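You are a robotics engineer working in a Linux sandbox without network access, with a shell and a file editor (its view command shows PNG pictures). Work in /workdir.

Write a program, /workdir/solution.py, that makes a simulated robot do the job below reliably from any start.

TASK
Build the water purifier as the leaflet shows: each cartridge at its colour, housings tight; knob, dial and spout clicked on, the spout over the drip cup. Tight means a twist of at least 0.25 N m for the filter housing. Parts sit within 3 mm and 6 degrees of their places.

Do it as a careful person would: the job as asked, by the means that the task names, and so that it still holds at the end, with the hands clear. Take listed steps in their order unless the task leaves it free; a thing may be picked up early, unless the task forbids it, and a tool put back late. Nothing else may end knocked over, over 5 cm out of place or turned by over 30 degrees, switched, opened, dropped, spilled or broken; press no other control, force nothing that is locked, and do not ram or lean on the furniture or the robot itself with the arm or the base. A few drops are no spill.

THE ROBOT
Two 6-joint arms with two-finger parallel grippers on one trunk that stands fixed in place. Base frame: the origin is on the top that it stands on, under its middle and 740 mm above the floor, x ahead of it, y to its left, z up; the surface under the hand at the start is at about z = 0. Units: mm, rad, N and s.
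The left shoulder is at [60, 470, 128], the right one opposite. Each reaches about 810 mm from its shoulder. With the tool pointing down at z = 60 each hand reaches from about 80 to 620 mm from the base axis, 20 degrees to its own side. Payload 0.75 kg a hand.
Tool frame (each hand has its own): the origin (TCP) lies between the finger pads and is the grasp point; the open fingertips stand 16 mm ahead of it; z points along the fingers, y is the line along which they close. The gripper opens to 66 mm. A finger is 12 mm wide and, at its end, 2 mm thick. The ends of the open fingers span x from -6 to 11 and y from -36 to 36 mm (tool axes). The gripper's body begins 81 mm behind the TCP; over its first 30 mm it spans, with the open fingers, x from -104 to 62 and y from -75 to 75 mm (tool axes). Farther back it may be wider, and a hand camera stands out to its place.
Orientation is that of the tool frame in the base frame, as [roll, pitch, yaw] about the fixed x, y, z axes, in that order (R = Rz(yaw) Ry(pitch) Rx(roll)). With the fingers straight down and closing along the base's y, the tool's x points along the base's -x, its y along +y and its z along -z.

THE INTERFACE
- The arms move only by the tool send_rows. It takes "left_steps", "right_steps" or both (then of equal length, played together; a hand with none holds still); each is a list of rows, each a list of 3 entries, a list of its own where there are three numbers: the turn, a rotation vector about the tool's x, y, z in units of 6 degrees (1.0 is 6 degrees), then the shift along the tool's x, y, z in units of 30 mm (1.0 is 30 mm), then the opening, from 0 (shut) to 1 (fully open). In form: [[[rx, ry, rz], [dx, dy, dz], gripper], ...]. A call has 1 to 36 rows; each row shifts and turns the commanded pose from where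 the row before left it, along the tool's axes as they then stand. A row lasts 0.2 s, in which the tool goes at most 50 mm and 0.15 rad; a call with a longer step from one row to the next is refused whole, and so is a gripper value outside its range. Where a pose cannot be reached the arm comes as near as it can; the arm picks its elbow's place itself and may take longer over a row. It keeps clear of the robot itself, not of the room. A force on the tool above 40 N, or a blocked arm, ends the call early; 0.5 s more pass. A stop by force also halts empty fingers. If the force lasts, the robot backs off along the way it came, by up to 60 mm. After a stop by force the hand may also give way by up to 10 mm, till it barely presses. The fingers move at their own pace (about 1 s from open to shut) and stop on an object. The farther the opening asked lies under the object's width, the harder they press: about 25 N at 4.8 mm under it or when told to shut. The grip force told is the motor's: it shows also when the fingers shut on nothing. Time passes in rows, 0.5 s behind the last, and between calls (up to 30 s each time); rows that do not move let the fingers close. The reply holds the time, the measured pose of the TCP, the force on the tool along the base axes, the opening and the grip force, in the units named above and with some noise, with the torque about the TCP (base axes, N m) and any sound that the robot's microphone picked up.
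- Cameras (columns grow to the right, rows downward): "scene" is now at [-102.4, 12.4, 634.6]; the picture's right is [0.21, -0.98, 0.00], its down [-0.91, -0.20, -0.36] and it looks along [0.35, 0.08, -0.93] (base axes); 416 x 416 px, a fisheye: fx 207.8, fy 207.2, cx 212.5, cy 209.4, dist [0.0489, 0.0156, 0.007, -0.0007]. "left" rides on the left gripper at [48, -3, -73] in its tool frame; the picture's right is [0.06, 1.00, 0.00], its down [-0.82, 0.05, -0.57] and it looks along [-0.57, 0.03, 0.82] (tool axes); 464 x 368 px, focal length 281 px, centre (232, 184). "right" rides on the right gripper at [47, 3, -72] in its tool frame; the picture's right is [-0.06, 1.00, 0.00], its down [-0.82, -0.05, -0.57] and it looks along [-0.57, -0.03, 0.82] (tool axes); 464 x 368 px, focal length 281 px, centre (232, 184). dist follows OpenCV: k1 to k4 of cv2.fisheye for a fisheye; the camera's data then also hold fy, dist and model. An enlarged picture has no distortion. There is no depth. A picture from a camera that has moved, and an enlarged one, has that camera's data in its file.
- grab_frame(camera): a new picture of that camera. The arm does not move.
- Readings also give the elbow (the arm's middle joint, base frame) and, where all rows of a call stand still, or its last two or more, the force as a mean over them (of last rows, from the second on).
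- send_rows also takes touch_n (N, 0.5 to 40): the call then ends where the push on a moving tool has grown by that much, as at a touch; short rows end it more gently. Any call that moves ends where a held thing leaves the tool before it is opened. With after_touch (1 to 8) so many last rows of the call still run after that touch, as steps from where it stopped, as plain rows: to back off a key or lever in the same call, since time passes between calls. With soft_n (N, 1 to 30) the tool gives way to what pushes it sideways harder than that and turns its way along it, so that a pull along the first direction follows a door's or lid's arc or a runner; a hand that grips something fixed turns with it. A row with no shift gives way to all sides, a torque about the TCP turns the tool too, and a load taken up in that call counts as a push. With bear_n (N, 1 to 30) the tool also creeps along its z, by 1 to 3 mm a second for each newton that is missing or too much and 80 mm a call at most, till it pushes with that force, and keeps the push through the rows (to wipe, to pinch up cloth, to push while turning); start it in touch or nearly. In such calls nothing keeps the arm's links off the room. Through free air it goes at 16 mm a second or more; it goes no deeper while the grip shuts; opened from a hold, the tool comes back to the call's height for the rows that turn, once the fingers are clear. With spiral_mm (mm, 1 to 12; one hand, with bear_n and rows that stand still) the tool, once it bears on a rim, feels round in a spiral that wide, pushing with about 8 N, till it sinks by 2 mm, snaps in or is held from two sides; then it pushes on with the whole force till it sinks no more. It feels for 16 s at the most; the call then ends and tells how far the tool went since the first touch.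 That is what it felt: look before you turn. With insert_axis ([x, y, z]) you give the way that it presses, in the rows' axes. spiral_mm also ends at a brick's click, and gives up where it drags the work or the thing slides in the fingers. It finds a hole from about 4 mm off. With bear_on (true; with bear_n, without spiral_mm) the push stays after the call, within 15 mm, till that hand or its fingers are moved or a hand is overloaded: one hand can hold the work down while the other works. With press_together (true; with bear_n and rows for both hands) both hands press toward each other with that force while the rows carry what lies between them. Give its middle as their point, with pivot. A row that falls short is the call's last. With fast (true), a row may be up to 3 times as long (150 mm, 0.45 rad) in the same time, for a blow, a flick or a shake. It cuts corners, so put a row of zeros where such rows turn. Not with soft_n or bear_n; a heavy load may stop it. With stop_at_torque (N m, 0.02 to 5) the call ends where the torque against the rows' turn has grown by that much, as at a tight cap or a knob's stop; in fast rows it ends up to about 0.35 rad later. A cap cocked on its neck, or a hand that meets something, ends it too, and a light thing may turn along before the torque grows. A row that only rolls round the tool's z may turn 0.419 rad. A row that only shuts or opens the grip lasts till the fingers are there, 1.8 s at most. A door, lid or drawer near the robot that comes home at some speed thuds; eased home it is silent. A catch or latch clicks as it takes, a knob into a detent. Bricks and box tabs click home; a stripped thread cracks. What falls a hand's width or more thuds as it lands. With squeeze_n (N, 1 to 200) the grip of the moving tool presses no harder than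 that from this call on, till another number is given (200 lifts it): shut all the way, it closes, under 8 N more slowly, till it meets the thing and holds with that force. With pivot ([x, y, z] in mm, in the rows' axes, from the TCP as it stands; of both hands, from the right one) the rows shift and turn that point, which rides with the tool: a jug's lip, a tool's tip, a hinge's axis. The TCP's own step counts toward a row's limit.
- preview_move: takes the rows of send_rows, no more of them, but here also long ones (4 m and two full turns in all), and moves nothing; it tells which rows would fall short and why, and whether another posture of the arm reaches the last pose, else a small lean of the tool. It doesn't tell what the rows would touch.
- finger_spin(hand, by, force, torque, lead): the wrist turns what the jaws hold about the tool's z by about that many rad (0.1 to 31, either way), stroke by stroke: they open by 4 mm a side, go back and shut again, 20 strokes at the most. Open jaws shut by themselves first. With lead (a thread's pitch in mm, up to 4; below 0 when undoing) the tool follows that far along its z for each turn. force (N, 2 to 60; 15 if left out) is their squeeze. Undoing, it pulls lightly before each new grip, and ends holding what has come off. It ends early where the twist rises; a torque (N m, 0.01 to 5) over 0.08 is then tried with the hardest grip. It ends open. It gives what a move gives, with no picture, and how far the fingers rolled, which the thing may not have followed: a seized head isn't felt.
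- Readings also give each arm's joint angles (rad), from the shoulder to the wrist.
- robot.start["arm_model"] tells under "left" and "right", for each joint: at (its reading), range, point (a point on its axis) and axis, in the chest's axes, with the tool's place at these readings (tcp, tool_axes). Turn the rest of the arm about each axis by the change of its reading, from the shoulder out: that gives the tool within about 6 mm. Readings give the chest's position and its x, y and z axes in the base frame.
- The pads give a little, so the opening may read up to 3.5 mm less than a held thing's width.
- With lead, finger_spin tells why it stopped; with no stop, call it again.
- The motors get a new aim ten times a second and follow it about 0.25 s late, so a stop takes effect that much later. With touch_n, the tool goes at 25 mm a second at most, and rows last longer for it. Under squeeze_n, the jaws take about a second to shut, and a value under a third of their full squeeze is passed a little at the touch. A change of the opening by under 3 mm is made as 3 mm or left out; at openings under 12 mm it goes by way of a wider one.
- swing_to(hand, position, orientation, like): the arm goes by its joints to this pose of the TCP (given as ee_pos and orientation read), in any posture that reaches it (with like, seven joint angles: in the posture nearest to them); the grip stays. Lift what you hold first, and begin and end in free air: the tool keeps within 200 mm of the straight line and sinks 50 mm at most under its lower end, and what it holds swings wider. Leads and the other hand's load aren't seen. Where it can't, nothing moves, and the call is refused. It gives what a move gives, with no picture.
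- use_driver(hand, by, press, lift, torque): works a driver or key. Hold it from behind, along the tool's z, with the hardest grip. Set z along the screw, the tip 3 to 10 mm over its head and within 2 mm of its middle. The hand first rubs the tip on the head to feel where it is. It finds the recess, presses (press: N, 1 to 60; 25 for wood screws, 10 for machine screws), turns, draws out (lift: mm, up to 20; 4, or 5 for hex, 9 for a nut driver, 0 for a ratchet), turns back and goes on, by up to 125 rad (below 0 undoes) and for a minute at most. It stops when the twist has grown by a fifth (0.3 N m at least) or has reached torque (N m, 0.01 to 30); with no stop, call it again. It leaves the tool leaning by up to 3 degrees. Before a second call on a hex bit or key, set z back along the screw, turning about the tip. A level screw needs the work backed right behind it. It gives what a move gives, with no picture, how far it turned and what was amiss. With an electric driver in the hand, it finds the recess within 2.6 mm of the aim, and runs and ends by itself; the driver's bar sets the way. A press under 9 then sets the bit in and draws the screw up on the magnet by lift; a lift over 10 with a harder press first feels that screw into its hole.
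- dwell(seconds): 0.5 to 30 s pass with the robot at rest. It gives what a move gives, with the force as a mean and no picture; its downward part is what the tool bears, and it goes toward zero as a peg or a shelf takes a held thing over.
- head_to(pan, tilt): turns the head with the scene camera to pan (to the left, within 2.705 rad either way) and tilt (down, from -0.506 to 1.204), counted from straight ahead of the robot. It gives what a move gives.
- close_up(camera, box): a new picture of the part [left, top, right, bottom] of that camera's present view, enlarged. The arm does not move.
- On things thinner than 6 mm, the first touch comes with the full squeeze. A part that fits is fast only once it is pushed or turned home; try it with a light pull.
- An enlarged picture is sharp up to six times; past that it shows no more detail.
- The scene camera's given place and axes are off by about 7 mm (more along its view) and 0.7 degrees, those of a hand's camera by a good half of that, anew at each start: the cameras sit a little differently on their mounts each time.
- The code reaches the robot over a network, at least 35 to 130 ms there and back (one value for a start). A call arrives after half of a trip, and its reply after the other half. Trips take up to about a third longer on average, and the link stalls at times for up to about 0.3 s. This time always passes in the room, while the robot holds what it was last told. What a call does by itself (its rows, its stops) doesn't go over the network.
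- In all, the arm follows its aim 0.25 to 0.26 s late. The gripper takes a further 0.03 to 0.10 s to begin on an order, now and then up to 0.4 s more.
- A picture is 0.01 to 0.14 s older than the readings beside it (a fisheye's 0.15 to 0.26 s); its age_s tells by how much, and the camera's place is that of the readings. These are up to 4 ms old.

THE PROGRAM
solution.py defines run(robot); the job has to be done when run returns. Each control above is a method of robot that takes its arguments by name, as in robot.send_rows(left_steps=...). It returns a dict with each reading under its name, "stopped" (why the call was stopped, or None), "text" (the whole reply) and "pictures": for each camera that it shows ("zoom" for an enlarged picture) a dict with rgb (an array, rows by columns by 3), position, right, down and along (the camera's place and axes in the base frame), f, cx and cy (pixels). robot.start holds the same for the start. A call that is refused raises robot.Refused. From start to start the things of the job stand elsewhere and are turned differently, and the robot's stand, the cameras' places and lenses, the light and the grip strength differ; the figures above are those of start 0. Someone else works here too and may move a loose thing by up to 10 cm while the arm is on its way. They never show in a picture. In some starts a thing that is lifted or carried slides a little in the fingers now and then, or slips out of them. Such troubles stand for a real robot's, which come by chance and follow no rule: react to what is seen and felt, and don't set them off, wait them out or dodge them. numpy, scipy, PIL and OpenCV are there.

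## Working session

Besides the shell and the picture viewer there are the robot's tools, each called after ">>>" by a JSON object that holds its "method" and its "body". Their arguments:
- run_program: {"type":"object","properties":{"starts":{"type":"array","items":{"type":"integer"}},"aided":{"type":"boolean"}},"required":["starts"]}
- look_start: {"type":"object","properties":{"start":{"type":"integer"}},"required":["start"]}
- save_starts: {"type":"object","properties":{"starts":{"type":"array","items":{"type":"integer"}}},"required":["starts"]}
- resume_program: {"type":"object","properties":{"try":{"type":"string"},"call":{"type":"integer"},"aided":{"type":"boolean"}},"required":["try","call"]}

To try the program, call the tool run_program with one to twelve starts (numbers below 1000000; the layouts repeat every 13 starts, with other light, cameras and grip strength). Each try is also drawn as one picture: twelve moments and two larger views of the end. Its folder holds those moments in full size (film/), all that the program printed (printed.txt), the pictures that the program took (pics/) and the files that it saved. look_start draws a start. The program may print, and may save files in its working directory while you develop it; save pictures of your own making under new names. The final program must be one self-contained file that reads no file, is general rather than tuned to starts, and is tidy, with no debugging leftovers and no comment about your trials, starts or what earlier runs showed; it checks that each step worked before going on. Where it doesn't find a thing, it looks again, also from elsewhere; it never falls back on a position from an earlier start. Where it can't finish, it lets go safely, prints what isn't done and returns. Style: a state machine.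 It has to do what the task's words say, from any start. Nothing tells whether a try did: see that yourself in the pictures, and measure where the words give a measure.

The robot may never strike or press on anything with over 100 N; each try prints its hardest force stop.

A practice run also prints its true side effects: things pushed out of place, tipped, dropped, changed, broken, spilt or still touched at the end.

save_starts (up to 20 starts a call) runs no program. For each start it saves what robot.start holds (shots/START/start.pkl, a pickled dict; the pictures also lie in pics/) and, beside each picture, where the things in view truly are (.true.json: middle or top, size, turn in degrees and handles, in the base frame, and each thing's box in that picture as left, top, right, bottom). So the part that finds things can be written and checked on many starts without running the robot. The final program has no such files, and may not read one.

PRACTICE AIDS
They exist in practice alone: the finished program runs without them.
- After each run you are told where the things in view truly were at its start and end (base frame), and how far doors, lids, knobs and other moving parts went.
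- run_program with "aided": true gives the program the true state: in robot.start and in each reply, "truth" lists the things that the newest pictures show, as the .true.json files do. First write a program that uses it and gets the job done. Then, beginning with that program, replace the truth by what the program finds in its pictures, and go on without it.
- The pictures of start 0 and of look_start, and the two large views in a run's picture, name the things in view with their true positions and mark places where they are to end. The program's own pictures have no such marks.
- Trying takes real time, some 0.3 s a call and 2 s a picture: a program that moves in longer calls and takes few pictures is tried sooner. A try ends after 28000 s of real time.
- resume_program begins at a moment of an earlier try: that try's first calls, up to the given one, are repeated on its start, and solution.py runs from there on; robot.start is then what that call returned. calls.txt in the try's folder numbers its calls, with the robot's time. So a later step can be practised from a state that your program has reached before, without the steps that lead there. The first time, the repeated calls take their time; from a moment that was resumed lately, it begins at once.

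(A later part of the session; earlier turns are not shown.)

```bash
cd /workdir/dev; cat src/60_survey.py src/65_scan.py t_spy.py
```

```text
# ------------------------------------------------------------- head camera

def fisheye_pixels(picture, points):
    c = carry(inverse(camera_pose(picture)), points)
    angle = np.arctan2(np.hypot(c[:, 0], c[:, 1]), c[:, 2])
    bent = angle * np.polyval([*picture["dist"][::-1], 1], angle ** 2)
    return (picture["cx"], picture["cy"]) + unit(c[:, :2]) * bent[:, None] * (picture["f"], picture["fy"])


class HeadCamera:
    """Joins enlarged pictures into one view that looks straight down from the head."""
    area = np.array([(-20.0, -720.0), (720.0, 660.0)])
    tile = 340.0

    def __init__(self, rig):
        self.rig = rig
        self.correction = np.eye(4)
        self.angles = self.wide = None

    def turn_to(self, pan, tilt):
        if (pan, tilt) != self.angles:
            self.rig.take(self.rig.robot.head_to(pan=pan, tilt=tilt))
            self.rig.take(self.rig.robot.dwell(seconds=0.5))
            self.angles, self.wide = (pan, tilt), self.rig.robot.grab_frame(camera="scene")["pictures"]["scene"]

    def look(self):
        low, high = self.area
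        camera = camera_pose(self.wide) @ self.correction
        eye = camera[:3, 3]
        size = np.ceil(high - low).astype(int)[::-1]
        overhead = pose_of(np.array([[0, -1, 0], [-1, 0, 0], [0, 0, -1]]), eye)
        centre = (high - eye[:2])[::-1]
        pixels = grid(np.arange(size[1]) + 0.5, np.arange(size[0]) + 0.5).reshape(size[1], size[0], 2)
        table = np.dstack([high - pixels, np.zeros(size[::-1])]).astype(np.float32)
        total, weights = np.zeros((size[1], size[0], 3), np.float32), np.zeros((size[1], size[0], 1), np.float32)
        counts = np.ceil((high - low) / (self.tile * 1.1)).astype(int)
        half = (high - low) / counts / 2
        middles = low + half * (1 + 2 * grid(*map(np.arange, counts)))
        for middle in middles[np.argsort(np.abs(middles[:, 1]) + 0.01 * middles[:, 0])]:
            corners = np.c_[middle + (half + 25) * grid((-1, 0, 1), (-1, 0, 1)), np.zeros(9)]
            outline = fisheye_pixels(self.wide, corners)
            side = min(np.ptp(outline, axis=0).max(), 300)
            corner = np.clip((outline.min(0) + outline.max(0) - side) / 2, 0, self.wide["rgb"].shape[0] - side)
            window = np.round(np.r_[corner, corner + side]).astype(int).tolist()
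            picture = self.rig.robot.close_up(camera="scene", box=window)["pictures"]["zoom"]
            tile = View(picture["rgb"], picture["f"], (picture["cx"], picture["cy"]), camera)
            spots = tile.project(table)[0].astype(np.float32)
            colours = cv2.remap(tile.rgb, spots - 0.5, None, cv2.INTER_CUBIC)
            border = np.minimum(spots, np.subtract(tile.rgb.shape[1::-1], spots)).min(-1, keepdims=True)
            weight = (np.clip(border - 3, 0, 60) ** 2).astype(np.float32)
            shared = (weight[..., 0] > 0) & (weights[..., 0] > 0)
            if shared.sum() > 500:
                colours *= np.median((total[shared] / weights[shared] + 1) / (colours[shared] + 1), axis=0)
            total += colours * weight
            weights += weight
        free = cv2.erode((weights[..., 0] > 0).astype(np.float32), np.ones((7, 7)))
        return View(total / np.maximum(weights, 1e-6), eye[2], centre, overhead, free)


def find_base(view):
    """The purifier's base in an overhead view, by its likeness to a white slab with labels and heads."""
    cell = 3.0
    grey = cv2.resize(view.rgb.min(2), None, fx=1 / cell, fy=1 / cell, interpolation=cv2.INTER_AREA)
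    grey = cv2.copyMakeBorder(grey, 40, 40, 40, 40, cv2.BORDER_CONSTANT, value=float(np.median(grey)))
    spots = -grid(span(62, 1), span(62, 1)) * cell * (1 - DECK / view.eye[2])
    found = []
    for yaw in np.arange(0, 360, 4) * DEG:
        p = spots @ turn(2, yaw)[:2, :2]
        shade = np.where((np.abs(p) < BASE.half).all(1), 1.0, 0.45)
        for head in BASE.heads:
            shade[np.linalg.norm(p - head[:2], axis=1) < 25] = 0.5
        for label in BASE.labels[1:]:
            shade[(np.abs(p - label[:2]) < (33, 8)).all(1)] = 0.2
        near = (np.abs(p) < np.add(BASE.half, 12)).all(1)
        pattern = ((shade - shade[near].mean()) * near).reshape(125, 125).astype(np.float32)
        likeness = cv2.matchTemplate(grey, pattern, cv2.TM_CCORR)
        row, column = np.unravel_index(likeness.argmax(), likeness.shape)
        ray = view.rays((np.array([column, row]) + 62.5 - 40) * cell)
        place = view.eye + ray * (DECK - view.eye[2]) / ray[2] - DECK * UP
        found.append((likeness.max(), pose_of(turn(2, yaw), place)))
    found.sort(key=lambda item: -item[0])
    fits = [fit_shape([view], BASE, pose, [0.015, 0.015, 0.1, 20, 20, 8], 9) for _, pose in found[:8]]
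    return max(fits, key=lambda fit: fit.found * fit.visible)


def level(pose, height=0.0):
    return pose_of(turn(2, heading(pose)), (*pose[:2, 3], height))


# ------------------------------------------------------------- calibration

class Calibration:
    """Finds the offsets of the joints and the cameras' true places from sightings of the
    purifier's base and of the fingers."""
    arm_spread = np.array([0.02, 0.006, 0.006, 0.06, 0.04, 0.06, 0.007, 0.007, 0.007, 4, 4, 6, 4, 2.5, 1.5])
    head_spread = np.array([0.012, 0.012, 0.012, 7, 7, 10])
    slack = np.array([0.003, 0.003, 0.003, 0.5, 0.5, 0.5])

    def __init__(self, arms, head, view, fit):
        self.arms, self.head = arms, head
        self.head_camera = camera_pose(head.wide)
        self.sightings = []
        self.first_base = self.base = level(fit.pose)
        self.state = np.zeros(39)
        self.add(None, None, self.head_camera @ head.correction, fit)

    def add(self, arm, joints, camera, fit):
        """Notes a fit: of the base, or of the fingers if an arm but no joints are given."""
        lever = np.eye(6)
        lever[3:, :3] = -np.cross(np.eye(3), fit.pose[:3, 3] - carry(camera, UP * 150))
        doubt = np.linalg.inv(fit.information / 4 + np.diag([1, 1, 1, 1e-4, 1e-4, 1e-4]))
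        if joints is not None:
            doubt += lever @ np.diag(self.slack ** 2) @ lever.T
        whiten = np.linalg.inv(np.linalg.cholesky(doubt))
        self.sightings.append((arm, joints, camera, fit.pose, whiten))

    def apply(self, state):
        for i, arm in enumerate(self.arms):
            x = state[15 * i:15 * i + 15] * self.arm_spread
            arm.offsets, arm.mount, arm.shoulder = x[:6], nudged(arm.told_mount, x[6:12]), arm.told_shoulder + x[12:]
        self.head.correction = inverse(self.head_camera) @ nudged(self.head_camera, state[30:36] * self.head_spread)
        self.base = nudged(self.first_base, np.r_[0, 0, state[36] * 0.1, state[37:] * 40, 0])

    def misses(self, state):
        self.apply(state)
        misses = [state]
        for arm, joints, camera, seen, whiten in self.sightings:
            if arm is None:
                relative = inverse(self.head_camera @ self.head.correction) @ self.base
            elif joints is None:
                relative = inverse(arm.mount)
            else:
                relative = inverse(arm.forward(joints + arm.offsets) @ arm.mount) @ self.base
            miss = whiten @ step_between(seen, camera @ relative)
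            misses.append(miss / (1 + miss @ miss / 40) ** 0.3)
        return np.concatenate(misses)

    def solve(self):
        self.state = least_squares(self.misses, self.state, max_nfev=12).x
        self.apply(self.state)

    def see_fingers(self, arm):
        picture = arm.rig.robot.grab_frame(camera=arm.side)["pictures"][arm.side]
        view = View(picture["rgb"], picture["f"], (picture["cx"], picture["cy"]), arm.mount)
        fingers = Fingers(arm.opening)
        guesses = pose_of(place=grid(span(14, 1.5), span(12, 1.5), span(18, 2)))
        fits = [fit_shape([view], fingers, pose, [0.007] * 3 + [6] * 3, 3, expected=np.eye(4))
                for pose in best_poses(view, fingers, guesses, 2.0, 3, 3)]
        fit = max(fits, key=lambda fit: fit.found)
        if fit.found > 0.7:
            self.add(arm, None, view.pose, fit)
        return fit.found > 0.7

    def see_base(self, arm, doubt):
        """Looks at the base from where the arm is; doubt is how far off (rad) the camera may point."""
        view = arm.look()
        turns = grid(span(doubt, 0.015), span(doubt, 0.015), span(doubt, 0.035)) @ view.pose[:3, :3].T
        about = pose_of(place=view.eye - 60 * view.pose[:3, 2])
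        guesses = about @ pose_of(rotation(turns)) @ inverse(about) @ self.base
        fits = [fit_shape([view], BASE, pose, [0.1] * 3 + [20] * 3, 7)
                for pose in best_poses(view, BASE, guesses, 2.0, 3, 6)]
        fit = max(fits, key=lambda fit: fit.found * fit.visible)
        good = fit.found > 0.6 and fit.visible > 0.25
        if good:
            self.add(arm, arm.read_joints, view.pose, fit)
            self.solve()
        return good


# ---------------------------------------------------------- finding things

def tones(view):
    """Per pixel: how much lighter and how much bluer it is than the bare table around it."""
    small = np.log(cv2.resize(view.rgb, None, fx=1 / 8, fy=1 / 8, interpolation=cv2.INTER_AREA).clip(4))
    shown = cv2.resize(view.free, small.shape[1::-1], interpolation=cv2.INTER_AREA)[..., None]
    table = np.median(small[shown[..., 0] > 0.9], axis=0)
    for reach, width in ((30, 0.2), (16, 0.1), (9, 0.06), (6, 0.05)):
        off = small - table
        unlike = (off ** 2 + 8 * (off - off.mean(2, keepdims=True)) ** 2).mean(2, keepdims=True)
        weight = shown * np.exp(-unlike / width ** 2)
        table = table + blurred(weight * off, reach) / (blurred(weight, reach)[..., None] + 0.01)
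    tone = np.log(blurred(view.rgb, 1.0).clip(4)) - cv2.resize(table, view.rgb.shape[1::-1])
    return np.dstack([tone.mean(2), tone[..., 2] - tone[..., 0]]).astype(np.float32)


def turned(pose, step, limit=360):
    return pose_of(turn(2, np.arange(0, limit, step) * DEG)) @ pose


def postures(shape):
    """The ways in which a shape rests on a level top over the origin: as it is laid out, and after a fall."""
    def resting(axes, height):
        return pose_of(axes, UP * height - axes @ shape.centre)

    if shape is SPOUT:
        return [], [turned(resting(turn(1, 3 * DEG) @ turn(0, side * np.pi / 2) @ turn(1, -np.pi / 2), 7.5), 6)
                    for side in (-1, 1)]
    upright, inverted = (resting(turn(0, angle), shape.height / 2)[None] for angle in (0, np.pi))
    lying = turned(resting(turn(1, np.pi / 2), shape.radius - 1), 7.5, 180 if shape is CARTRIDGE else 360)
    return {RING: ([upright], []), CARTRIDGE: ([upright], [lying]), HOUSING: ([lying, upright], [inverted])}.get(
        shape, ([upright], [inverted, lying]))


class Scan:
    """A picture of the table in which the things of the job are looked for."""
    spots = grid(np.arange(20, 700, 2.5), np.arange(-620, 621, 2.5))

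    def __init__(self, view, bench):
        self.view, self.bench = view, bench
        self.tones = tones(view)
        self.places = np.c_[self.spots, bench.floor(self.spots)]

    def coloured(self, colour):
        low, high = zip(*colour)
        return (cv2.inRange(self.tones, low, high) > 0) * self.view.free

    def seen(self, points, solids):
        """Which of the points the picture shows."""
        seen = self.view.shows(points)
        for solid in solids:
            seen &= ~solid.hides(points, self.view.eye, 0.0)
        return seen

    def judge(self, shape, colour, pose, others):
        """Fits a shape near a pose. Returns how well it matches (at most 1) and the fit."""
        fit = fit_shape([self.view], shape, pose, [0.004, 0.004, 0.08, 5, 5, 0.5], 4, others)
        samples = carry(fit.pose, shape.samples)
        seen = self.seen(samples, others)
        if not seen.any() or clearance(samples, others) < -4:
            return 0.0, fit
        share = look_up(self.coloured(colour), self.view.project(samples[seen])[0]).mean()
        return fit.found * min(share / 0.75, 1) * min(fit.visible / 0.7, 1) ** 0.5, fit

    def search(self, shape, colour, ways, others, places=None):
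        """The best match of a shape that rests in one of the given ways at one of the places."""
        places = self.places if places is None else places
        mask = self.coloured(colour)
        near = blurred(mask, 0.7 * shape.radius * self.view.f / self.view.eye[2])
        centres = places + UP * carry(ways[0], shape.centre)[2]
        keep = look_up(near, self.view.project(centres)[0]) > 0.06
        keep[keep] = clearance(centres[keep, None], others) > 0
        poses = []
        for way in ways:
            pixels = self.view.project(places[keep, None] + carry(way, shape.samples[::2]))[0]
            poses.append(shifted(way, places[keep][look_up(mask, pixels).mean(1) > 0.4]))
        guesses = best_poses(self.view, shape, np.concatenate(poses), 1.5 if len(ways) == 1 else 2.0, 12, 6)
        return max((self.judge(shape, colour, pose, others) for pose in guesses),
                   key=lambda match: match[0], default=(0.0, None))

    def find_leaflet(self):
        """The leaflet as a leaning card and the stand behind it, by its lower edge."""
        bright = cv2.morphologyEx(self.coloured(PALE), cv2.MORPH_OPEN, np.ones((3, 3))).astype(np.uint8)
        outline = self.view.project(carry(self.bench.base, grid((-166, 166), (-79, 79), (0, DECK))))[0]
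        cv2.fillConvexPoly(bright, cv2.convexHull(outline.astype(np.int32)), 0)
        _, labels, stats, _ = cv2.connectedComponentsWithStats(bright)
        card = labels == 1 + np.argmax((stats[1:, cv2.CC_STAT_TOP] < 8) * stats[1:, cv2.CC_STAT_AREA])
        columns = np.flatnonzero(card.any(0))
        rays = self.view.rays(np.c_[columns, len(card) - card[::-1, columns].argmax(0)])
        edge = self.view.eye - rays * self.view.eye[2] / rays[:, 2:]
        slope = theilslopes(edge[:, 0], edge[:, 1])[0]
        offset = np.median(edge[:, 0] - slope * edge[:, 1])
        edge = edge[np.abs(edge[:, 0] - slope * edge[:, 1] - offset) < 6, 1]
        middle, half = (edge.min() + edge.max()) / 2, np.ptp(edge) / 2 + 5
        foot = pose_of(turn(2, -np.arctan(slope)), (offset + slope * middle, middle, 0))
        return [box((0, -half, -5), (150, half, 320)).placed(foot @ pose_of(turn(1, 30 * DEG)))]

    def find_base(self):
        """Follows the base if it has been shifted."""
        bench = self.bench
        for steps in (np.zeros((1, 6)), grid([0], [0], span(0.5, 0.025), span(120, 4), span(120, 4), [0])):
            for pose in best_poses(self.view, BASE, nudged(bench.base, steps), 2.5, 3, 10):
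                on_it = [solid.placed(pose @ inverse(bench.base))
                         for part in bench.parts if part.home for solid in part.solids]
                fit = fit_shape([self.view], BASE, pose, [0.002, 0.002, 0.03, 6, 6, 0.5], 6, on_it)
                if fit.found > 0.55:
                    say('head base %.2f %.2f' % (fit.found, fit.visible), step_between(bench.base, fit.pose) * (150, 150, 150, 1, 1, 1))  #dev
                    if np.linalg.norm(step_between(bench.base, fit.pose) * (150, 150, 150, 1, 1, 1)) > 2.5:
                        bench.move_base(level(fit.pose))
                    return
        raise Trouble("the base is not to be seen")

    def find_stand(self, shape):
        """Finds the rings' board or the spout's block, unless it is still where it was."""
        stands = self.bench.stands
        known = stands.pop(shape, None)
        others = self.bench.solids(*(part for part in self.bench.parts if not part.home))
        if known is None or self.judge(shape, WOOD, known, others)[0] < 0.25:
            score, fit = self.search(shape, WOOD, turned(np.eye(4), 4, 180), others, self.places[::3] * (1, 1, 0))
            known = fit.pose if score > 0.25 else known
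        if known is not None:
            stands[shape] = known
        self.places = np.c_[self.spots, self.bench.floor(self.spots)]

    def still_there(self, part):
        """Whether a part lies where it is thought to, or may lie hidden there."""
        others = self.bench.solids(part)
        score, fit = self.judge(part.kind.shape, part.colour, part.pose, others)
        hidden = self.seen(carry(part.pose, part.kind.shape.samples), others).mean() < 0.5
        return hidden or score > 0.35 and np.linalg.norm(step_between(part.pose, fit.pose)[3:]) < 8

    def find_part(self, part):
        """Looks for a part all over the picture."""
        shape, others = part.kind.shape, self.bench.solids(part)
        usual, fallen = ([(ways, None) for ways in group] for group in postures(shape))
        if shape is SPOUT and PEG_BLOCK in self.bench.stands:
            around = self.bench.stands[PEG_BLOCK][:3, 3] + grid(span(24, 2), span(24, 2), [0])
            usual = [(turned(pose_of(SPOUT_ON_PEG[:3, :3], UP * SPOUT_ON_PEG[2, 3]), 5), around)]
        best = 0.4
        for searches, needed in ((usual, 0.42), (fallen, 0.55)):
            if part.pose is not None and not part.tumbled:
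                break
            for ways, places in searches:
                score, fit = self.search(shape, part.colour, ways, others, places)
                say('   search', part.name, '%.2f' % score, fit and (fit.pose[:3, 3], round(fit.pose[2, 2]), float(round(fit.found, 2)), float(round(fit.visible, 2))))  #dev
                if score > max(best, needed):
                    best, part.pose = score, fit.pose

    def find_loose_things(self):
        """Checks the stands and the loose parts that are known, and looks for the others, the tall ones first."""
        for shape in (RING_BOARD, PEG_BLOCK):
            self.find_stand(shape)
        loose = [part for part in self.bench.parts if not part.home]
        for part in loose:
            if part.pose is not None and not self.still_there(part):
                part.pose = None
        for part in sorted(loose, key=lambda part: (part.kind is not FILTER, -part.kind.shape.size)):
            if part.pose is None:
                self.find_part(part)


import pickle, time, sys, os, io, traceback
LOG=open('log.txt','w',buffering=1)
TXT=open('texts.txt','w',buffering=1)
SAG=open('sag.txt','w',buffering=1)
np.set_printoptions(precision=2,suppress=True,linewidth=220)
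def say(*a):
    print(*a,file=LOG); print('#',*a,file=TXT)
def note(arm,last,way):
    print(arm.side,arm.jaw,*np.round(np.r_[arm.aim,arm.read_joints,last,way,arm.bias,arm.play,arm.reads('contact_force')],5),file=SAG)
class Spy:
    def __init__(s,robot,n=0): s.r=robot; s.n=n; s.start=robot.start; s.Refused=robot.Refused; s.truth=robot.start.get('truth'); s.known={}
    def __getattr__(s,name):
        fn=getattr(s.r,name)
        def call(**kw):
            try: r=fn(**kw)
            except s.Refused as e:
                say('REFUSED',name,e); raise
            s.n+=1
            if r.get('truth'):
                s.truth=r['truth']
                for t in s.truth:
                    if 'base' in t['name']: s.known['base']=t
            short={k:(len(v) if k.endswith('steps') else np.round(v,2).tolist() if isinstance(v,(list,float)) else v) for k,v in kw.items()}
            text=r['text'] if name not in('grab_frame','close_up') else ''
            keep=[l for l in text.split('\n') if not l.startswith(('left_','right_','chest','head pan','t:'))]
            print(s.n,name,short,r.get('t'),'|'.join(keep),file=TXT)
            if r.get('stopped') or 'heard:' in text or 'out of reach' in text: print('   !',s.n,r.get('stopped'),[l[:150] for l in keep if 'heard' in l or 'out of reach' in l],file=LOG)
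            return r
        return call
SPY=[None]
def show(tag,view,items,scale=1.25):
    im=cv2.resize((255*(np.clip(view.rgb,0,255)/255)**.8).astype('u1'),None,fx=scale,fy=scale,interpolation=cv2.INTER_CUBIC)
    for shape,pose in items:
        e=shape.edges(carry(inverse(pose),view.eye)); P=carry(pose,e[:,:3]); u=view.project(P)[0]
        for a,w,ok in zip(u,e[:,9],view.shows(P)):
            if ok: cv2.circle(im,tuple(((a*scale-.5)*8).astype(int).tolist()),5,(255,0,0) if w>.9 else (0,255,0),-1,cv2.LINE_AA,3)
    cv2.imwrite('v%04d_%s.jpg'%(SPY[0].n,tag),im[...,::-1])
    with open('w%04d_%s.pkl'%(SPY[0].n,tag),'wb') as f: pickle.dump((cv2.imencode('.png',view.rgb.clip(0,255).astype('u1'))[1],view.f,view.centre,view.pose,np.packbits(view.free>.5),SPY[0].truth),f)
def show_bench(scan):
    b=scan.bench
    show('bench',scan.view,[(BASE,b.base)]+list(b.stands.items())+[(p.kind.shape,p.pose) for p in b.parts if p.pose is not None and not p.home],1.0)
    bad=[(p.name,None if p.pose is None else versus(None,p.pose,p,b)) for p in b.parts if not p.home and (p.pose is None or SPY[0].truth and np.linalg.norm(versus(None,p.pose,p,b)[:3])>10)]
    if bad: say('BENCH off',bad)
def _shared():
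    d={k:v for k,v in globals().items() if isinstance(v,(Kind,Lathe,SwanNeck,Slab,PurifierBase))}
    d.update({k:globals()[k] for k in 'WHITE PALE GREY BLACK BLUE CLEAR ORANGE WOOD CHROME'.split()}); return d
class _P(pickle.Pickler):
    def persistent_id(s,o):
        if isinstance(o,Spy): return 'robot'
        if isinstance(o,View): return 'view'
        if isinstance(o,(Kind,Lathe,SwanNeck,Slab,PurifierBase,tuple)):
            for k,v in s.shared.items():
                if v is o: return k
        if isinstance(o,type) and globals().get(o.__name__) is o and o.__module__==Job.__module__: return o.__name__
class _U(pickle.Unpickler):
    def persistent_load(s,k): return SPY[0] if k=='robot' else None if k=='view' else globals()[k]
def save_state(job,state):
    r=job.rig.reading; job.rig.reading={k:v for k,v in r.items() if k not in('pictures','truth')}
    with open('s%04d_%s.pkl'%(SPY[0].n,state),'wb') as f: p=_P(f); p.shared=_shared(); p.dump((job,state,SPY[0].n))
    job.rig.reading=r
def load_state(robot,path):
    SPY[0]=Spy(robot); job,state,n=_U(open(path,'rb')).load(); SPY[0].n=n; job.rig.take(robot.start); return job,state
def true_pose(t):
    c=np.array(t['centre'],float); yaw=t['yaw']*DEG
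    if 'swan' in t['name']:
        R=turn(2,yaw-np.pi/2)@turn(1,t['tilt']*DEG); return pose_of(R,c-R@[31,0,62.5])
    if t['tilt']>45:
        R=turn(2,yaw)@turn(1,t['tilt']*DEG); return pose_of(R,c-R[:,2]*t['size'][2]/2)
    return pose_of(turn(2,yaw),[*c[:2],t['foot_top_z'][0]])
def true_name(part): return {'spout':'swan-neck spout'}.get(part.name,part.name.rstrip(' 123'))
def versus(job,pose,part=None,bench=None):
    """own estimate of the middle minus the true one (in the calibrated frame), own tilt, true tilt"""
    part=part or job.part; bench=bench or job.bench
    T=[t for t in SPY[0].truth or [] if t['name']==true_name(part)]
    if not T or 'base' not in SPY[0].known: return np.full(5,np.nan)
    fix=bench.base@inverse(true_pose(SPY[0].known['base']))
    mine=carry(pose,[31,0,62.5] if part.kind is SWAN_NECK else part.kind.shape.centre)
    t=min(T,key=lambda t:np.linalg.norm(carry(fix,t['centre'])-mine))
    return np.r_[mine-carry(fix,t['centre']),angle_between(pose[:3,2],UP)/DEG,t['tilt']].round(1)
def truth_of(name):
    T=SPY[0].truth or []; b=SPY[0].known.get('base')
    if not b: return ''
    B=inverse(true_pose(b))
    return ' ; '.join('%s z%s tilt %s yaw %d'%(carry(B,t['centre'])[:2].round(),t['foot_top_z'],t['tilt'],t['yaw']-b['yaw']) for t in T if name==t['name'] and np.all(np.abs(carry(B,t['centre'])[:2])<(170,80)))+' base %s %s'%(b['centre'],b['yaw'])
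def drive(job,state,until=None):
    state=getattr(job,state); t0=time.time()
    while state:
        name=state.__name__
        if name not in('choose','screw','release'): save_state(job,name)
        if until and until(job,name): return
        if os.path.exists('/workdir/dev/STOP'): return
        say('--',SPY[0].n,name,round(job.rig.reading['t']),'real',round(time.time()-t0))
        part=job.part
        try: state=state()
        except (Trouble,SPY[0].Refused) as e:
            say('TROUBLE',name,e); state=job.recover(e)
        except Exception:
            say('CRASH',traceback.format_exc()); raise
        if name in('inspect','leave_housing'): say('TRUTH',part.name,truth_of(true_name(part)))
def run(robot):
    SPY[0]=Spy(robot); drive(Job(SPY[0]),'orient')
```

```bash
cd /workdir/runs; for d in 028_* 029_*; do echo "== $d"; grep -nE "TROUBLE|left the tool|thud" $d/log.txt | cut -c1-170 | head -24; done
```

```text
== 028_start14
90:TROUBLE align the base is not where it was
98:TROUBLE align the base is not where it was
106:TROUBLE align the base is not where it was
134:TROUBLE align the base is not where it was
142:TROUBLE align the base is not where it was
150:TROUBLE align the base is not where it was
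175:   ! 259 stopped in row 19 (right hand): the held thing left the tool; the commanded pose is now the measured one ['heard: thud']
176:TROUBLE bring the right arm was stopped: stopped in row 19 (right hand): the held thing left the tool; the commanded pose is now the measured one
195:TROUBLE align the base is not where it was
== 028_start15
120:TROUBLE hook_ring a straight move leaves the arm's reach
122:   ! 146 stopped in row 12 (left hand): the held thing left the tool; the commanded pose is now the measured one ['heard: thud']
123:TROUBLE withdraw the left arm was stopped: stopped in row 12 (left hand): the held thing left the tool; the commanded pose is now the measured one
143:TROUBLE hook_ring a straight move leaves the arm's reach
164:TROUBLE locate the sealing ring 3 is not where it was
184:TROUBLE hook_ring a straight move leaves the arm's reach
193:TROUBLE hook_ring a straight move leaves the arm's reach
222:TROUBLE hook_ring a straight move leaves the arm's reach
227:   ! 311 stopped in row 14 (left hand): the held thing left the tool; the commanded pose is now the measured one ['heard: thud']
228:TROUBLE bring the left arm was stopped: stopped in row 14 (left hand): the held thing left the tool; the commanded pose is now the measured one
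== 028_start17
80:TROUBLE inspect the sealing ring 1 does not sit right
106:TROUBLE inspect the sealing ring 1 does not sit right
134:TROUBLE inspect the sealing ring 1 does not sit right
143:TROUBLE plan no hand can bring the sealing ring 1 to its place
151:TROUBLE plan no hand can bring the sealing ring 1 to its place
159:TROUBLE plan no hand can bring the sealing ring 1 to its place
167:TROUBLE plan no hand can bring the sealing ring 1 to its place
175:TROUBLE plan no hand can bring the sealing ring 1 to its place
== 028_start22
78:TROUBLE inspect the sealing ring 1 does not sit right
104:TROUBLE inspect the sealing ring 1 does not sit right
130:TROUBLE inspect the sealing ring 1 does not sit right
137:TROUBLE plan no hand can bring the sealing ring 1 to its place
143:TROUBLE plan no hand can bring the sealing ring 1 to its place
149:TROUBLE plan no hand can bring the sealing ring 1 to its place
155:TROUBLE plan no hand can bring the sealing ring 1 to its place
161:TROUBLE plan no hand can bring the sealing ring 1 to its place
== 029_start27
378:TROUBLE inspect the filter housing 3 does not sit right
514:TROUBLE align the drip grille has slid in the fingers
521:TROUBLE align the drip grille has slid in the fingers
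528:TROUBLE align the drip grille has slid in the fingers
555:TROUBLE align the drip grille has slid in the fingers
562:TROUBLE align the drip grille has slid in the fingers
569:TROUBLE align the drip grille has slid in the fingers
596:TROUBLE align the drip grille has slid in the fingers
603:TROUBLE align the drip grille has slid in the fingers
== 029_start28
166:TROUBLE inspect the sealing ring 3 does not sit right
== 029_start29
214:TROUBLE align the filter housing 2 has slid in the fingers
229:TROUBLE inspect the filter housing 2 does not sit right
244:TROUBLE locate the filter housing 2 has been shifted
270:TROUBLE insert the filter housing 2 does not go on
306:TROUBLE insert the filter housing 2 does not go on
323:TROUBLE insert the filter housing 2 does not go on
335:TROUBLE inspect the filter housing 2 has not stayed where it was put
358:   ! 491 stopped in row 7 (right hand): the held thing left the tool; the commanded pose is now the measured one []
359:TROUBLE bring the right arm was stopped: stopped in row 7 (right hand): the held thing left the tool; the commanded pose is now the measured one
== 029_start30
144:   ! 196 stopped in row 7 (right hand): the held thing left the tool; the commanded pose is now the measured one []
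145:TROUBLE bring the right arm was stopped: stopped in row 7 (right hand): the held thing left the tool; the commanded pose is now the measured one
267:TROUBLE inspect the filter housing 2 does not sit right
294:TROUBLE insert the filter housing 2 does not go on
306:TROUBLE insert the filter housing 2 does not go on
344:TROUBLE insert the filter housing 2 does not go on
357:TROUBLE inspect the filter housing 2 has not stayed where it was put
387:TROUBLE insert the filter housing 2 does not go on
399:TROUBLE inspect the filter housing 2 has not stayed where it was put
430:TROUBLE insert the filter housing 2 does not go on
== 029_start35
73:   ! 71 stopped in row 8 (left hand): the held thing left the tool; the commanded pose is now the measured one []
74:TROUBLE bring the left arm was stopped: stopped in row 8 (left hand): the held thing left the tool; the commanded pose is now the measured one
97:TROUBLE align the base is not where it was
99:   ! 104 stopped in row 13 (left hand): the held thing left the tool; the commanded pose is now the measured one ['heard: thud']
100:   ! 105 None ['heard: thud']
101:TROUBLE withdraw the left arm was stopped: stopped in row 13 (left hand): the held thing left the tool; the commanded pose is now the measured one
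103:   ! 106 None ['heard: thud, thud']
126:TROUBLE align the base is not where it was
156:TROUBLE inspect the sealing ring 1 does not sit right
```

```bash
cd /workdir/runs; for d in 029_*; do echo "== $d"; grep -E "^hook|TRUTH sealing|^pressed|^base found" $d/log.txt | cut -c1-130 | awk '/^base/{b=$0; next} /^hook/{h=h " " $0; next} {if(h!=""){gsub(/hook/,"|",h); print h; h=""} print "    ", $0}' | head -22; done
```

```text
== 029_start27
     TRUTH sealing ring 1  base [243.0, -8.0, 28.0] 87.0
 | [-0.94 -0.01  0.01] [1.3, 3.0, 0.4] | [ 1.05 -1.74 -0.09] [-1.5, -3.7, -1.2] | [ 2.25 -0.63  3.21] [-0.2, -2.2, 3.2]
     TRUTH sealing ring 1 [-116.   33.] z[26.0, 31.0] tilt 0 yaw -60 base [243.0, -8.0, 28.0] 87.0
 | [0.71 0.74 0.62] [-0.3, 3.6, -1.5] | [0.71 1.74 0.11] [-3.1, 13.6, -1.8] | [1.07 1.4  2.77] [-2.1, 8.4, 1.0]
     TRUTH sealing ring 2 [-116.   33.] z[26.0, 31.0] tilt 0 yaw -60 ; [-32.  33.] z[26.0, 31.0] tilt 0 yaw -158 base [243.0, -8.0, 28.
 | [-0.66  0.2  -1.81] [-1.0, 4.2, -2.2] | [ 3.46 -1.11  1.56] [2.0, -3.4, 1.0] | [ 1.86 -1.21  1.35] [4.0, -5.8, 4.6]
     TRUTH sealing ring 3 [-116.   33.] z[26.0, 31.0] tilt 0 yaw -60 ; [-32.  33.] z[26.0, 31.0] tilt 0 yaw -158 ; [51. 34.] z[23.0, 53
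     pressed left [ 0.78 -0.26 -0.39] [2.1, -4.7, -0.1]
     TRUTH sealing ring 3 [-116.   33.] z[26.0, 31.0] tilt 0 yaw -60 ; [-32.  33.] z[26.0, 31.0] tilt 0 yaw -158 ; [51. 34.] z[22.0, 55
     pressed left [-0.16 -0.35 -0.15] [1.3, -0.1, -3.3]
     TRUTH sealing ring 3 [-116.   33.] z[26.0, 31.0] tilt 0 yaw -60 ; [-32.  33.] z[26.0, 31.0] tilt 0 yaw -158 ; [51. 34.] z[22.0, 55
     pressed left [-1.05  0.33  1.68] [-1.7, 0.7, -0.8]
     TRUTH sealing ring 3 [-116.   33.] z[26.0, 31.0] tilt 0 yaw -60 ; [-32.  33.] z[26.0, 31.0] tilt 0 yaw -158 ; [51. 34.] z[23.0, 54
     pressed left [0.26 1.76 0.18] [-0.5, 1.3, -1.0]
     TRUTH sealing ring 3 [-116.   34.] z[26.0, 31.0] tilt 0 yaw -60 ; [-32.  34.] z[26.0, 31.0] tilt 0 yaw -158 ; [51. 34.] z[22.0, 54
     pressed left [-1.19  1.25  0.36] [-0.6, 0.5, 0.1]
     TRUTH sealing ring 3 [-116.   34.] z[26.0, 31.0] tilt 0 yaw -60 ; [-32.  34.] z[26.0, 31.0] tilt 0 yaw -158 ; [51. 34.] z[22.0, 54
     pressed left [ 0.23  1.47 12.96] [0.2, -1.4, 0.5]
     TRUTH sealing ring 3 [-116.   34.] z[26.0, 31.0] tilt 0 yaw -60 ; [-32.  34.] z[26.0, 31.0] tilt 0 yaw -158 ; [52. 34.] z[25.0, 50
     pressed left [-0.16  0.31 -0.86] [0.8, -0.1, -1.6]
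     TRUTH sealing ring 3 [-116.   34.] z[26.0, 31.0] tilt 0 yaw -60 ; [-32.  34.] z[26.0, 31.0] tilt 0 yaw -158 ; [52. 34.] z[26.0, 31
== 029_start28
 | [0.25 0.28 0.94] [-1.4, 0.8, -0.1] | [-1.53 -1.28 -0.85] [-0.8, 0.5, -0.2] | [-0.75 -0.95  1.44] [-2.2, 1.4, 0.8]
     TRUTH sealing ring 1 [-116.   35.] z[26.0, 31.0] tilt 0 yaw -47 base [301.0, -6.0, 28.0] -94.0
 | [-0.4  -0.75 -0.39] [1.9, -2.1, -0.3] | [ 1.85  0.43 -0.6 ] [3.7, -6.1, 0.3] | [1.92 0.38 2.84] [2.7, -2.5, 1.8]
     TRUTH sealing ring 2 [-31.  34.] z[27.0, 46.0] tilt 11 yaw -11 ; [-116.   35.] z[26.0, 31.0] tilt 0 yaw -47 base [301.0, -6.0, 28.
     pressed left [0.74 1.58 1.31] [-0.7, 0.7, -0.6]
     TRUTH sealing ring 2 [-31.  34.] z[26.0, 31.0] tilt 0 yaw -12 ; [-116.   35.] z[26.0, 31.0] tilt 0 yaw -47 base [301.0, -6.0, 28.0
 | [0.93 0.18 1.15] [-5.4, 9.1, -2.0] | [ 2.4  -0.38 -1.37] [5.5, -8.7, 1.6] | [ 1.77 -1.67  2.92] [1.5, -2.6, 0.7]
     TRUTH sealing ring 3 [-31.  34.] z[26.0, 31.0] tilt 0 yaw -12 ; [54. 34.] z[22.0, 53.0] tilt 19 yaw -46 ; [-116.   35.] z[26.0, 31
     pressed right [0.24 0.8  1.15] [-0.1, 0.7, 0.0]
     TRUTH sealing ring 3 [-31.  34.] z[26.0, 31.0] tilt 0 yaw -12 ; [54. 34.] z[22.0, 55.0] tilt 21 yaw -47 ; [-116.   35.] z[26.0, 31
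     pressed right [0.06 0.26 0.95] [-1.2, -1.2, 0.2]
     TRUTH sealing ring 3 [-31.  34.] z[26.0, 31.0] tilt 0 yaw -12 ; [54. 34.] z[22.0, 54.0] tilt 20 yaw -47 ; [-116.   35.] z[26.0, 31
     pressed right [1.23 0.93 1.1 ] [1.1, 1.1, 0.2]
     TRUTH sealing ring 3 [-31.  34.] z[26.0, 31.0] tilt 0 yaw -12 ; [54. 34.] z[22.0, 55.0] tilt 20 yaw -47 ; [-116.   35.] z[26.0, 31
     pressed right [0.69 0.34 1.29] [-0.3, -0.7, 0.1]
     TRUTH sealing ring 3 [-31.  34.] z[26.0, 31.0] tilt 0 yaw -12 ; [54. 34.] z[22.0, 55.0] tilt 21 yaw -47 ; [-116.   35.] z[26.0, 31
     pressed right [0.81 1.84 1.03] [5.0, 6.5, 2.3]
     TRUTH sealing ring 3 [-31.  34.] z[26.0, 31.0] tilt 0 yaw -12 ; [54. 34.] z[22.0, 55.0] tilt 20 yaw -47 ; [-116.   35.] z[26.0, 31
     pressed right [-0.09  0.22  0.52] [3.1, 5.4, 1.7]
     TRUTH sealing ring 3 [-31.  34.] z[26.0, 31.0] tilt 0 yaw -12 ; [54. 34.] z[22.0, 54.0] tilt 20 yaw -45 ; [-116.   35.] z[26.0, 31
     pressed right [-0.11  0.18  0.49] [2.5, 2.2, -0.3]
     TRUTH sealing ring 3 [-31.  34.] z[26.0, 31.0] tilt 0 yaw -12 ; [55. 34.] z[21.0, 56.0] tilt 21 yaw -46 ; [-116.   35.] z[26.0, 31
== 029_start29
 | [ 0.14  1.44 -0.02] [-0.7, 4.3, -1.1] | [ 0.09 -1.96 -0.91] [2.1, -5.1, -0.9] | [ 0.17 -1.15  2.63] [1.3, -2.7, 3.7]
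     TRUTH sealing ring 1 [-114.   35.] z[26.0, 31.0] tilt 0 yaw -72 base [274.0, 54.0, 28.0] 13.0
 | [-0.06 -0.41  1.1 ] [-0.7, 0.1, 0.3] | [2.39 0.62 0.2 ] [0.7, 0.0, -0.1] | [1.55 0.52 3.08] [-1.8, 6.4, -0.2]
     TRUTH sealing ring 2 [-114.   35.] z[26.0, 31.0] tilt 0 yaw -72 ; [-31.  34.] z[26.0, 31.0] tilt 0 yaw -142 base [274.0, 54.0, 28.
 | [0.34 0.88 0.69] [-1.0, 2.1, -1.5] | [-1.37 -0.78  1.  ] [-2.9, 2.6, -2.3] | [-0.61 -1.    2.21] [-1.3, -0.1, 2.7]
     TRUTH sealing ring 3 [-114.   35.] z[26.0, 31.0] tilt 0 yaw -72 ; [-31.  34.] z[26.0, 31.0] tilt 0 yaw -142 ; [52. 34.] z[26.0, 31
== 029_start30
 | [1.09 0.04 2.43] [2.8, -2.8, -0.3] | [0.53 2.06 1.99] [-3.9, 4.0, -1.8] | [1.78 0.51 1.84] [0.8, -1.4, -0.3]
     TRUTH sealing ring 1 [-116.   33.] z[26.0, 31.0] tilt 0 yaw 6 base [368.0, -38.0, 28.0] -89.0
 | [-0.05 -0.8  -2.17] [7.0, -8.9, 3.6] | [ 1.02  1.15 -1.8 ] [-4.3, 5.6, -1.5] | [1.98 0.21 2.25] [1.2, -0.7, 0.8]
     TRUTH sealing ring 2 [-116.   33.] z[26.0, 31.0] tilt 0 yaw 6 ; [-31.  34.] z[26.0, 47.0] tilt 11 yaw -20 base [368.0, -38.0, 28.0
     pressed right [0.41 0.02 0.09] [-3.5, -4.2, -1.9]
     TRUTH sealing ring 2 [-116.   33.] z[26.0, 31.0] tilt 0 yaw 6 ; [-31.  34.] z[26.0, 31.0] tilt 0 yaw -18 base [368.0, -38.0, 28.0]
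     TRUTH sealing ring 3 [-116.   33.] z[26.0, 31.0] tilt 0 yaw 6 ; [-31.  34.] z[26.0, 31.0] tilt 0 yaw -18 base [368.0, -38.0, 28.0]
 | [-0.19 -0.11 -0.56] [1.9, 3.0, -0.8] | [-1.08  0.87  1.06] [-3.2, -1.2, -0.7] | [-0.6   1.01  2.55] [2.9, 4.1, 4.3]
     TRUTH sealing ring 3 [-116.   33.] z[26.0, 31.0] tilt 0 yaw 6 ; [-31.  34.] z[26.0, 31.0] tilt 0 yaw -18 ; [53. 34.] z[26.0, 31.0]
== 029_start35
 | [-0.19  0.08  0.45] [-0.2, -0.3, -1.0] | [2.88 0.57 1.45] [1.5, -2.6, 0.6] | [ 2.9  -0.95  5.09] [0.9, -3.9, 3.0]
     TRUTH sealing ring 1 [ 8. 80.] z[-6.0, 55.0] tilt 54 yaw -113 ; [-113.   32.] z[21.0, 57.0] tilt 23 yaw -115 base [327.0, -36.0, 2
     pressed right [0.28 1.83 0.8 ] [1.1, -0.7, 0.6]
     TRUTH sealing ring 1 [ 8. 80.] z[-6.0, 55.0] tilt 54 yaw -113 ; [-113.   32.] z[21.0, 57.0] tilt 23 yaw -114 base [327.0, -36.0, 2
     pressed right [ 0.22 -0.39  0.66] [1.1, -0.6, 0.7]
     TRUTH sealing ring 1 [ 8. 80.] z[-6.0, 55.0] tilt 54 yaw -113 ; [-113.   32.] z[21.0, 57.0] tilt 23 yaw -114 base [327.0, -36.0, 2
     pressed right [-0.44  0.92  0.8 ] [0.5, 2.0, 0.8]
     TRUTH sealing ring 1 [ 8. 80.] z[-6.0, 55.0] tilt 54 yaw -113 ; [-113.   32.] z[21.0, 57.0] tilt 23 yaw -114 base [327.0, -36.0, 2
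```

```bash
cd /workdir/runs; sed -n 50,90p 029_start27/log.txt | cut -c1-220; cat /workdir/dev/e1.py | head -40; cat /workdir/dev/build.py
```

```text
   search month dial 0.90 (array([ 130.52, -288.72,    0.  ]), 1, 0.9, 1.0)
   search spout collar 0.78 (array([490.58, -46.92,  -0.03]), 1, 0.78, 1.0)
   search flow knob 0.88 (array([ 481.13, -378.63,    0.01]), 1, 0.88, 1.0)
-- 47 choose 97 real 195
-- 47 survey 97 real 195
head base 0.90 1.00 [-0.12  0.11 -0.08 -0.08 -0.02  0.11]
-- 55 plan 97 real 221
PLAN sealing ring 1 left merit 1.56 (array([390., -60.]), np.float64(0.0)) leans 8 8 from [395.86 173.03  14.07] truth [ 0.3 -0.  -0.4  0.1  0. ]
-- 55 approach 97 real 226
-- 57 locate 126 real 237
sight sealing ring 1 found 0.95 vis 0.64 [ 0.07  0.02  0.   -1.32 -0.58 -1.14] truth [-1.  -0.6 -1.6  0.1  0. ]
-- 59 grasp 126 real 238
grasp err 0.6 opening 5.0 force 32.8 shift [-0.08 -0.19  0.06]
-- 65 lift 137 real 251
grip [0.96 0.96 0.96] vis 0.55 [-0.34  0.11  1.65  2.18  0.88  0.33] opening 5.0 truth [-1.1 -0.1 -1.4  0.4  0. ] before [ 0.8 -2.5 -1.4  0.3  0. ]
-- 68 bring 139 real 257
-- 69 align 145 real 269
grip [1. 1. 1.] vis 0.55 [ 0.12  0.14 -0.27 -0.21 -1.01 -0.35] opening 5.0 truth [-1.4  0.1 -0.2  0.1  0. ] before [-2.5 -0.1 -0.6  0.2  0. ]
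-- 71 set_down 145 real 271
down to -2 [-0.67 -0.02  0.03] [-6.3, 11.3, -0.6]
down to -2 [-0.76 -0.07 -0.41] [7.4, -11.5, 2.7]
-- 74 release 151 real 284
-- 76 inspect 155 real 289
sight sealing ring 1 found 0.98 vis 0.89 [-0.47  0.62  0.01 -0.47  0.19 -0.61] truth [-1.7  0.2 -1.1  0.8  0. ]
TRUTH sealing ring 1  base [243.0, -8.0, 28.0] 87.0
-- 78 survey 155 real 290
head base 0.90 1.00 [-0.13  0.12 -0.09 -0.08 -0.02  0.1 ]
-- 87 plan 160 real 309
PLAN sealing ring 1 right merit 1.18 seat leans 1 0 from [389.53 -59.81  -0.61] truth [-1.7  0.2 -1.1  0.8  0. ]
-- 87 approach 160 real 310
-- 89 locate 171 real 319
sight sealing ring 1 found 0.99 vis 0.83 [ 0.17 -0.09 -0.02 -0.76 -0.4  -0.27] truth [-2.4 -0.2 -1.4  0.6  0. ]
-- 91 grasp 171 real 321
grasp err 1.4 opening 4.6 force 32.9 shift [ 0.24 -0.75  1.01]
-- 103 lift 191 real 343
grip [1. 1. 1.] vis 0.51 [ 0.02 -0.53  0.53  0.56  0.5   0.62] opening 4.6 truth [-2.1 -0.1 -0.9  0.1  0. ] before [-1.1  0.2 -0.3  0.6  0. ]
-- 106 bring 193 real 349
-- 107 align 197 real 356
grip [0.92 0.92 0.92] vis 0.51 [-0.11 -0.05  0.17  0.23 -0.25 -0.37] opening 4.6 truth [-2.6  1.6 -0.   0.6  0. ] before [-2.7  2.  -0.4  0.5  0. ]
base found 0.92 vis 0.13 [ 0.   -0.04  0.03 -0.92  0.62  0.34] sd [0.23 0.12 0.33]
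-- 110 hook_ring 197 real 361
def resume(robot,path):
    SPY[0]=Spy(robot); job,state,n=_U(open(path,'rb')).load(); SPY[0].n=n; job.rig.sounds=[]; job.rig.take(robot.start)
    for p,n in zip(job.bench.parts,leaflet_steps()): p.seat=n.seat
    return job,state
def run(robot):
    job,state=resume(robot,'/workdir/runs/024_start14/s0556_choose.pkl')
    drive(job,state,lambda j,s: s=='insert' and j.part.kind is SWAN_NECK)
import glob,sys,re
src=''.join(open(f).read() for f in sorted(glob.glob('/workdir/dev/src/*.py')))
open('/workdir/dev/lib.py','w').write(src+'\ndef say(*a): print(*a)\ndef show(*a): pass\ndef note(*a): pass\ndef versus(*a): pass\ndef show_bench(*a): pass\n')
if sys.argv[1:]==['final']:
    src=''.join(l for l in src.splitlines(True) if not l.rstrip().endswith('#dev'))
    open('/workdir/solution.py','w').write(src.rstrip()+'\n')
elif len(sys.argv)>1:
    open('/workdir/solution.py','w').write(src.rstrip()+'\n'+''.join('\n\n'+open(f).read() for f in sys.argv[1:]))
```

```bash
cd /workdir/dev; for f in r1 r2 r3 r4 r5 r6 r7; do echo "--- $f"; grep -nE "squeeze|set_jaw" $f.py | cut -c1-170 | head -5; done; cd ../runs; for d in 015_* 016_* 017_*; do echo == $d; tail -25 $d/log.txt | cut -c1-170; done
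```

```text
--- r1
--- r2
--- r3
--- r4
--- r5
--- r6
--- r7
== 015_start14
  dwell 79.9 [-15.52   4.94  32.35] [-2.27 -6.43 -2.29 -7.92 -3.2  13.87] [-1.  1.  1. -1. -1.  1.] 66.0 0.0
  dwell 81.5 [-15.52   4.94  32.05] [-2.26 -6.98 -2.69 -7.54 -2.32 13.38] [-1.  1.  1. -1. -1.  1.] 66.0 0.1
  dwell 83.1 [-15.53   5.14  31.85] [-1.9  -6.93 -3.55 -7.35 -1.46 13.4 ] [-1.  1.  1. -1. -1.  1.] 66.0 0.0
s1 89.0 [-14.97   3.85  35.88] [ -5.74 -27.97 -14.03 -11.57  -9.18  10.26] [-1. -1. -1. -1.  1.  1.] 66.0 0.0
  dwell 90.5 [-14.3    3.62  36.8 ] [ -5.92 -26.75 -13.46  -7.76  -8.17   8.63] [-1. -1. -1. -1.  1.  1.] 66.0 0.1
  dwell 92.1 [-13.96   3.41  37.32] [ -6.28 -26.32 -12.72  -5.66  -8.15   7.03] [-1. -1. -1. -1.  1.  1.] 66.0 0.0
  dwell 93.7 [-13.76   3.41  37.81] [ -5.8  -25.72 -11.66  -6.64  -9.36   6.75] [-1. -1. -1. -1.  1.  1.] 66.0 0.1
  dwell 95.3 [-13.44   3.31  38.22] [ -5.68 -25.52 -10.68  -5.93  -9.81   6.61] [-1. -1. -1. -1.  1.  1.] 66.0 0.1
g2 96.9 [0.56 0.91 0.22] [ -4.94  -7.37 -14.09  -7.71  -9.47   5.78] [-1.  1. -1. -1. -1.  1.] 66.0 0.1
  dwell 98.5 [0.99 0.7  0.34] [ -5.08  -7.84 -13.58  -4.84  -8.4    3.37] [-1.  1. -1. -1. -1.  1.] 66.0 0.1
  dwell 100.1 [1.   0.4  0.24] [ -5.62  -8.62 -12.76  -4.62  -8.59   2.71] [-1.  1. -1. -1. -1.  1.] 66.0 0.1
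s2 105.7 [-1.38 -0.05 -0.61] [ -5.76  -5.57 -17.28   1.2   -1.54  -4.17] [-1.  1. -1.  1.  1. -1.] 66.0 0.1
  dwell 107.3 [-1.05 -0.19 -0.6 ] [ -5.66  -5.68 -17.8    3.76   0.76  -7.17] [-1.  1. -1.  1.  1. -1.] 66.0 0.0
  dwell 108.9 [-0.85 -0.18 -0.5 ] [ -5.28  -5.83 -17.15   3.3    0.42  -6.33] [-1.  1. -1.  1.  1. -1.] 66.0 0.1
  dwell 110.5 [-0.75 -0.18 -0.51] [ -5.08  -6.   -16.88   3.16   0.38  -6.01] [-1.  1. -1.  1.  1. -1.] 66.0 0.1
jaw57 111.5 [ 0.35 -0.22 -0.31] [ -3.01  -6.74 -15.62   3.58   2.73  -6.11] [-1.  1. -1.  1.  1. -1.] 57.2 0.3
jaw54 112.4 [-0.77  0.89 -0.75] [ -1.75  -6.26 -15.26  -6.87  -4.28   5.41] [-1.  1. -1.  1.  1. -1.] 52.5 0.5
lift 113.9 [-0.73  1.47 25.01] [ -1.76 -24.48 -18.65   4.58  -1.7   -9.43] [-1. -1. -1.  1.  1. -1.] 52.3 0.0
grip found 0.10 vis 0.79 [-0.65 -3.29  0.33 -1.15  1.69 -4.26] opening 52.3
jaw51 114.9 [-0.59  1.24 25.42] [ -2.25 -23.64 -18.97   6.46  -0.57 -12.07] [-1. -1. -1.  1.  1. -1.] 52.3 0.1
grip found 0.11 vis 0.79 [ 1.23 -1.14 -0.47  0.14 -0.15 -0.54] opening 52.3
jaw48 116.1 [-0.65 -0.09 26.38] [ -2.34 -23.83 -14.17  -2.13  -3.36  -2.67] [-1. -1. -1.  1.  1. -1.] 48.4 0.0
grip found 0.12 vis 0.76 [ 0.37 -1.03 -0.08 -0.12  0.74  0.69] opening 48.4
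jaw54 117.4 [-0.79  0.13 26.56] [ -1.45 -23.27 -13.59  -5.88  -5.19   2.14] [-1. -1. -1.  1.  1. -1.] 54.3 0.0
grip found 0.11 vis 0.81 [ 0.35  0.34 -0.12  0.24  0.16 -0.28] opening 54.3
== 016_start14
s0 105.9 [-1.11  0.43 -1.33] [  0.12 -18.76  -7.57  -5.07  -1.88  -0.16] 20.0 0.0
s0 107.7 [-0.08  0.95  1.14] [ -0.14 -15.06  -6.73   1.55  -6.67  -7.78] 20.0 0.1
s0 109.3 [ 0.01 -0.43  1.7 ] [ -0.88 -13.32  -5.77   0.2   -5.2   -3.41] 20.0 0.1
s0 110.9 [-1.42  0.3  -1.24] [ -1.02 -15.04 -10.03  -3.89  -3.1   -3.03] 20.0 0.0
s1 112.5 [-2.25  0.19 -1.12] [ -2.88 -15.45  -9.32  -8.95  -8.84   6.25] 20.0 0.1
s1 114.0 [ 1.1  -1.47  0.91] [ -1.88 -16.15  -5.    -3.86  -3.09   2.03] 20.0 0.1
s1 115.6 [ 0.4   0.93 -0.35] [ -1.18 -15.51  -8.55   1.27  -4.79  -6.01] 20.0 0.1
s1 117.2 [ 0.43 -1.49  0.77] [ -1.41 -15.46  -4.75  -6.78  -2.07   1.7 ] 20.0 0.0
s2 118.8 [ 0.7   0.08 -1.03] [  1.03 -19.49  -3.7   -7.69  -4.17   2.17] 20.0 0.1
s2 120.4 [ 1.49  0.06 -0.1 ] [  1.9  -19.49  -3.01  -3.62  -2.82   3.54] 20.0 0.0
s2 122.0 [ 0.14  1.73 -1.1 ] [  3.16 -18.59  -7.44  -3.24  -3.96   4.49] 20.0 0.1
s2 123.6 [-0.38  1.3  -1.02] [  3.62 -17.76  -9.17  -5.38  -3.39   4.49] 20.0 0.0
s3 125.2 [-0.59 -0.42 -0.16] [  0.43 -18.87  -7.12  -3.78  -3.95  -0.06] 20.0 0.1
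s3 126.8 [-0.44  0.39 -0.36] [  1.31 -20.09  -5.13  -6.99  -9.67   5.34] 20.0 0.1
s3 128.4 [ 0.43 -1.43  0.43] [  1.28 -18.16  -6.85  -3.29   1.04   4.18] 20.0 0.0
s3 129.9 [-0.08  0.89  0.28] [  1.1  -18.7   -4.82  -2.   -10.26  -0.53] 20.0 0.1
s4 131.5 [ 0.51 -2.31  1.03] [ -1.84 -19.52  -1.9    0.94  -3.4   -2.18] 20.0 0.0
s4 133.1 [ 0.2  -1.8   0.72] [ -2.66 -19.26  -1.88   1.05  -2.16  -3.15] 20.0 0.2
s4 134.9 [-0.37  0.21  0.2 ] [ -0.62 -15.71  -7.66  -0.65   1.68  -0.28] 20.0 0.1
s4 136.5 [-1.27  0.12 -0.04] [  0.04 -14.06  -9.25  -8.96   1.96   6.21] 20.0 0.0
s5 138.1 [-0.87  2.01 -0.96] [  1.3  -16.36  -7.96  -5.22  -6.84   4.48] 20.0 0.1
s5 139.7 [ 1.26 -0.15  1.25] [  2.17 -15.59  -4.65  -2.18  -3.24   1.03] 20.0 0.1
s5 141.3 [ 0.06  0.45 -0.37] [  2.53 -18.1   -3.53  -6.91  -7.39   4.14] 20.0 0.0
s5 142.9 [-1.9  -0.63 -0.54] [ -3.05 -18.64  -3.14  -4.3  -10.56   1.84] 20.0 0.1
[-0.4  -4.58  4.84 -3.25 -5.46  2.54] [-1.45 -0.   -0.4  -3.7  -0.94 -4.11]
== 017_start14
```

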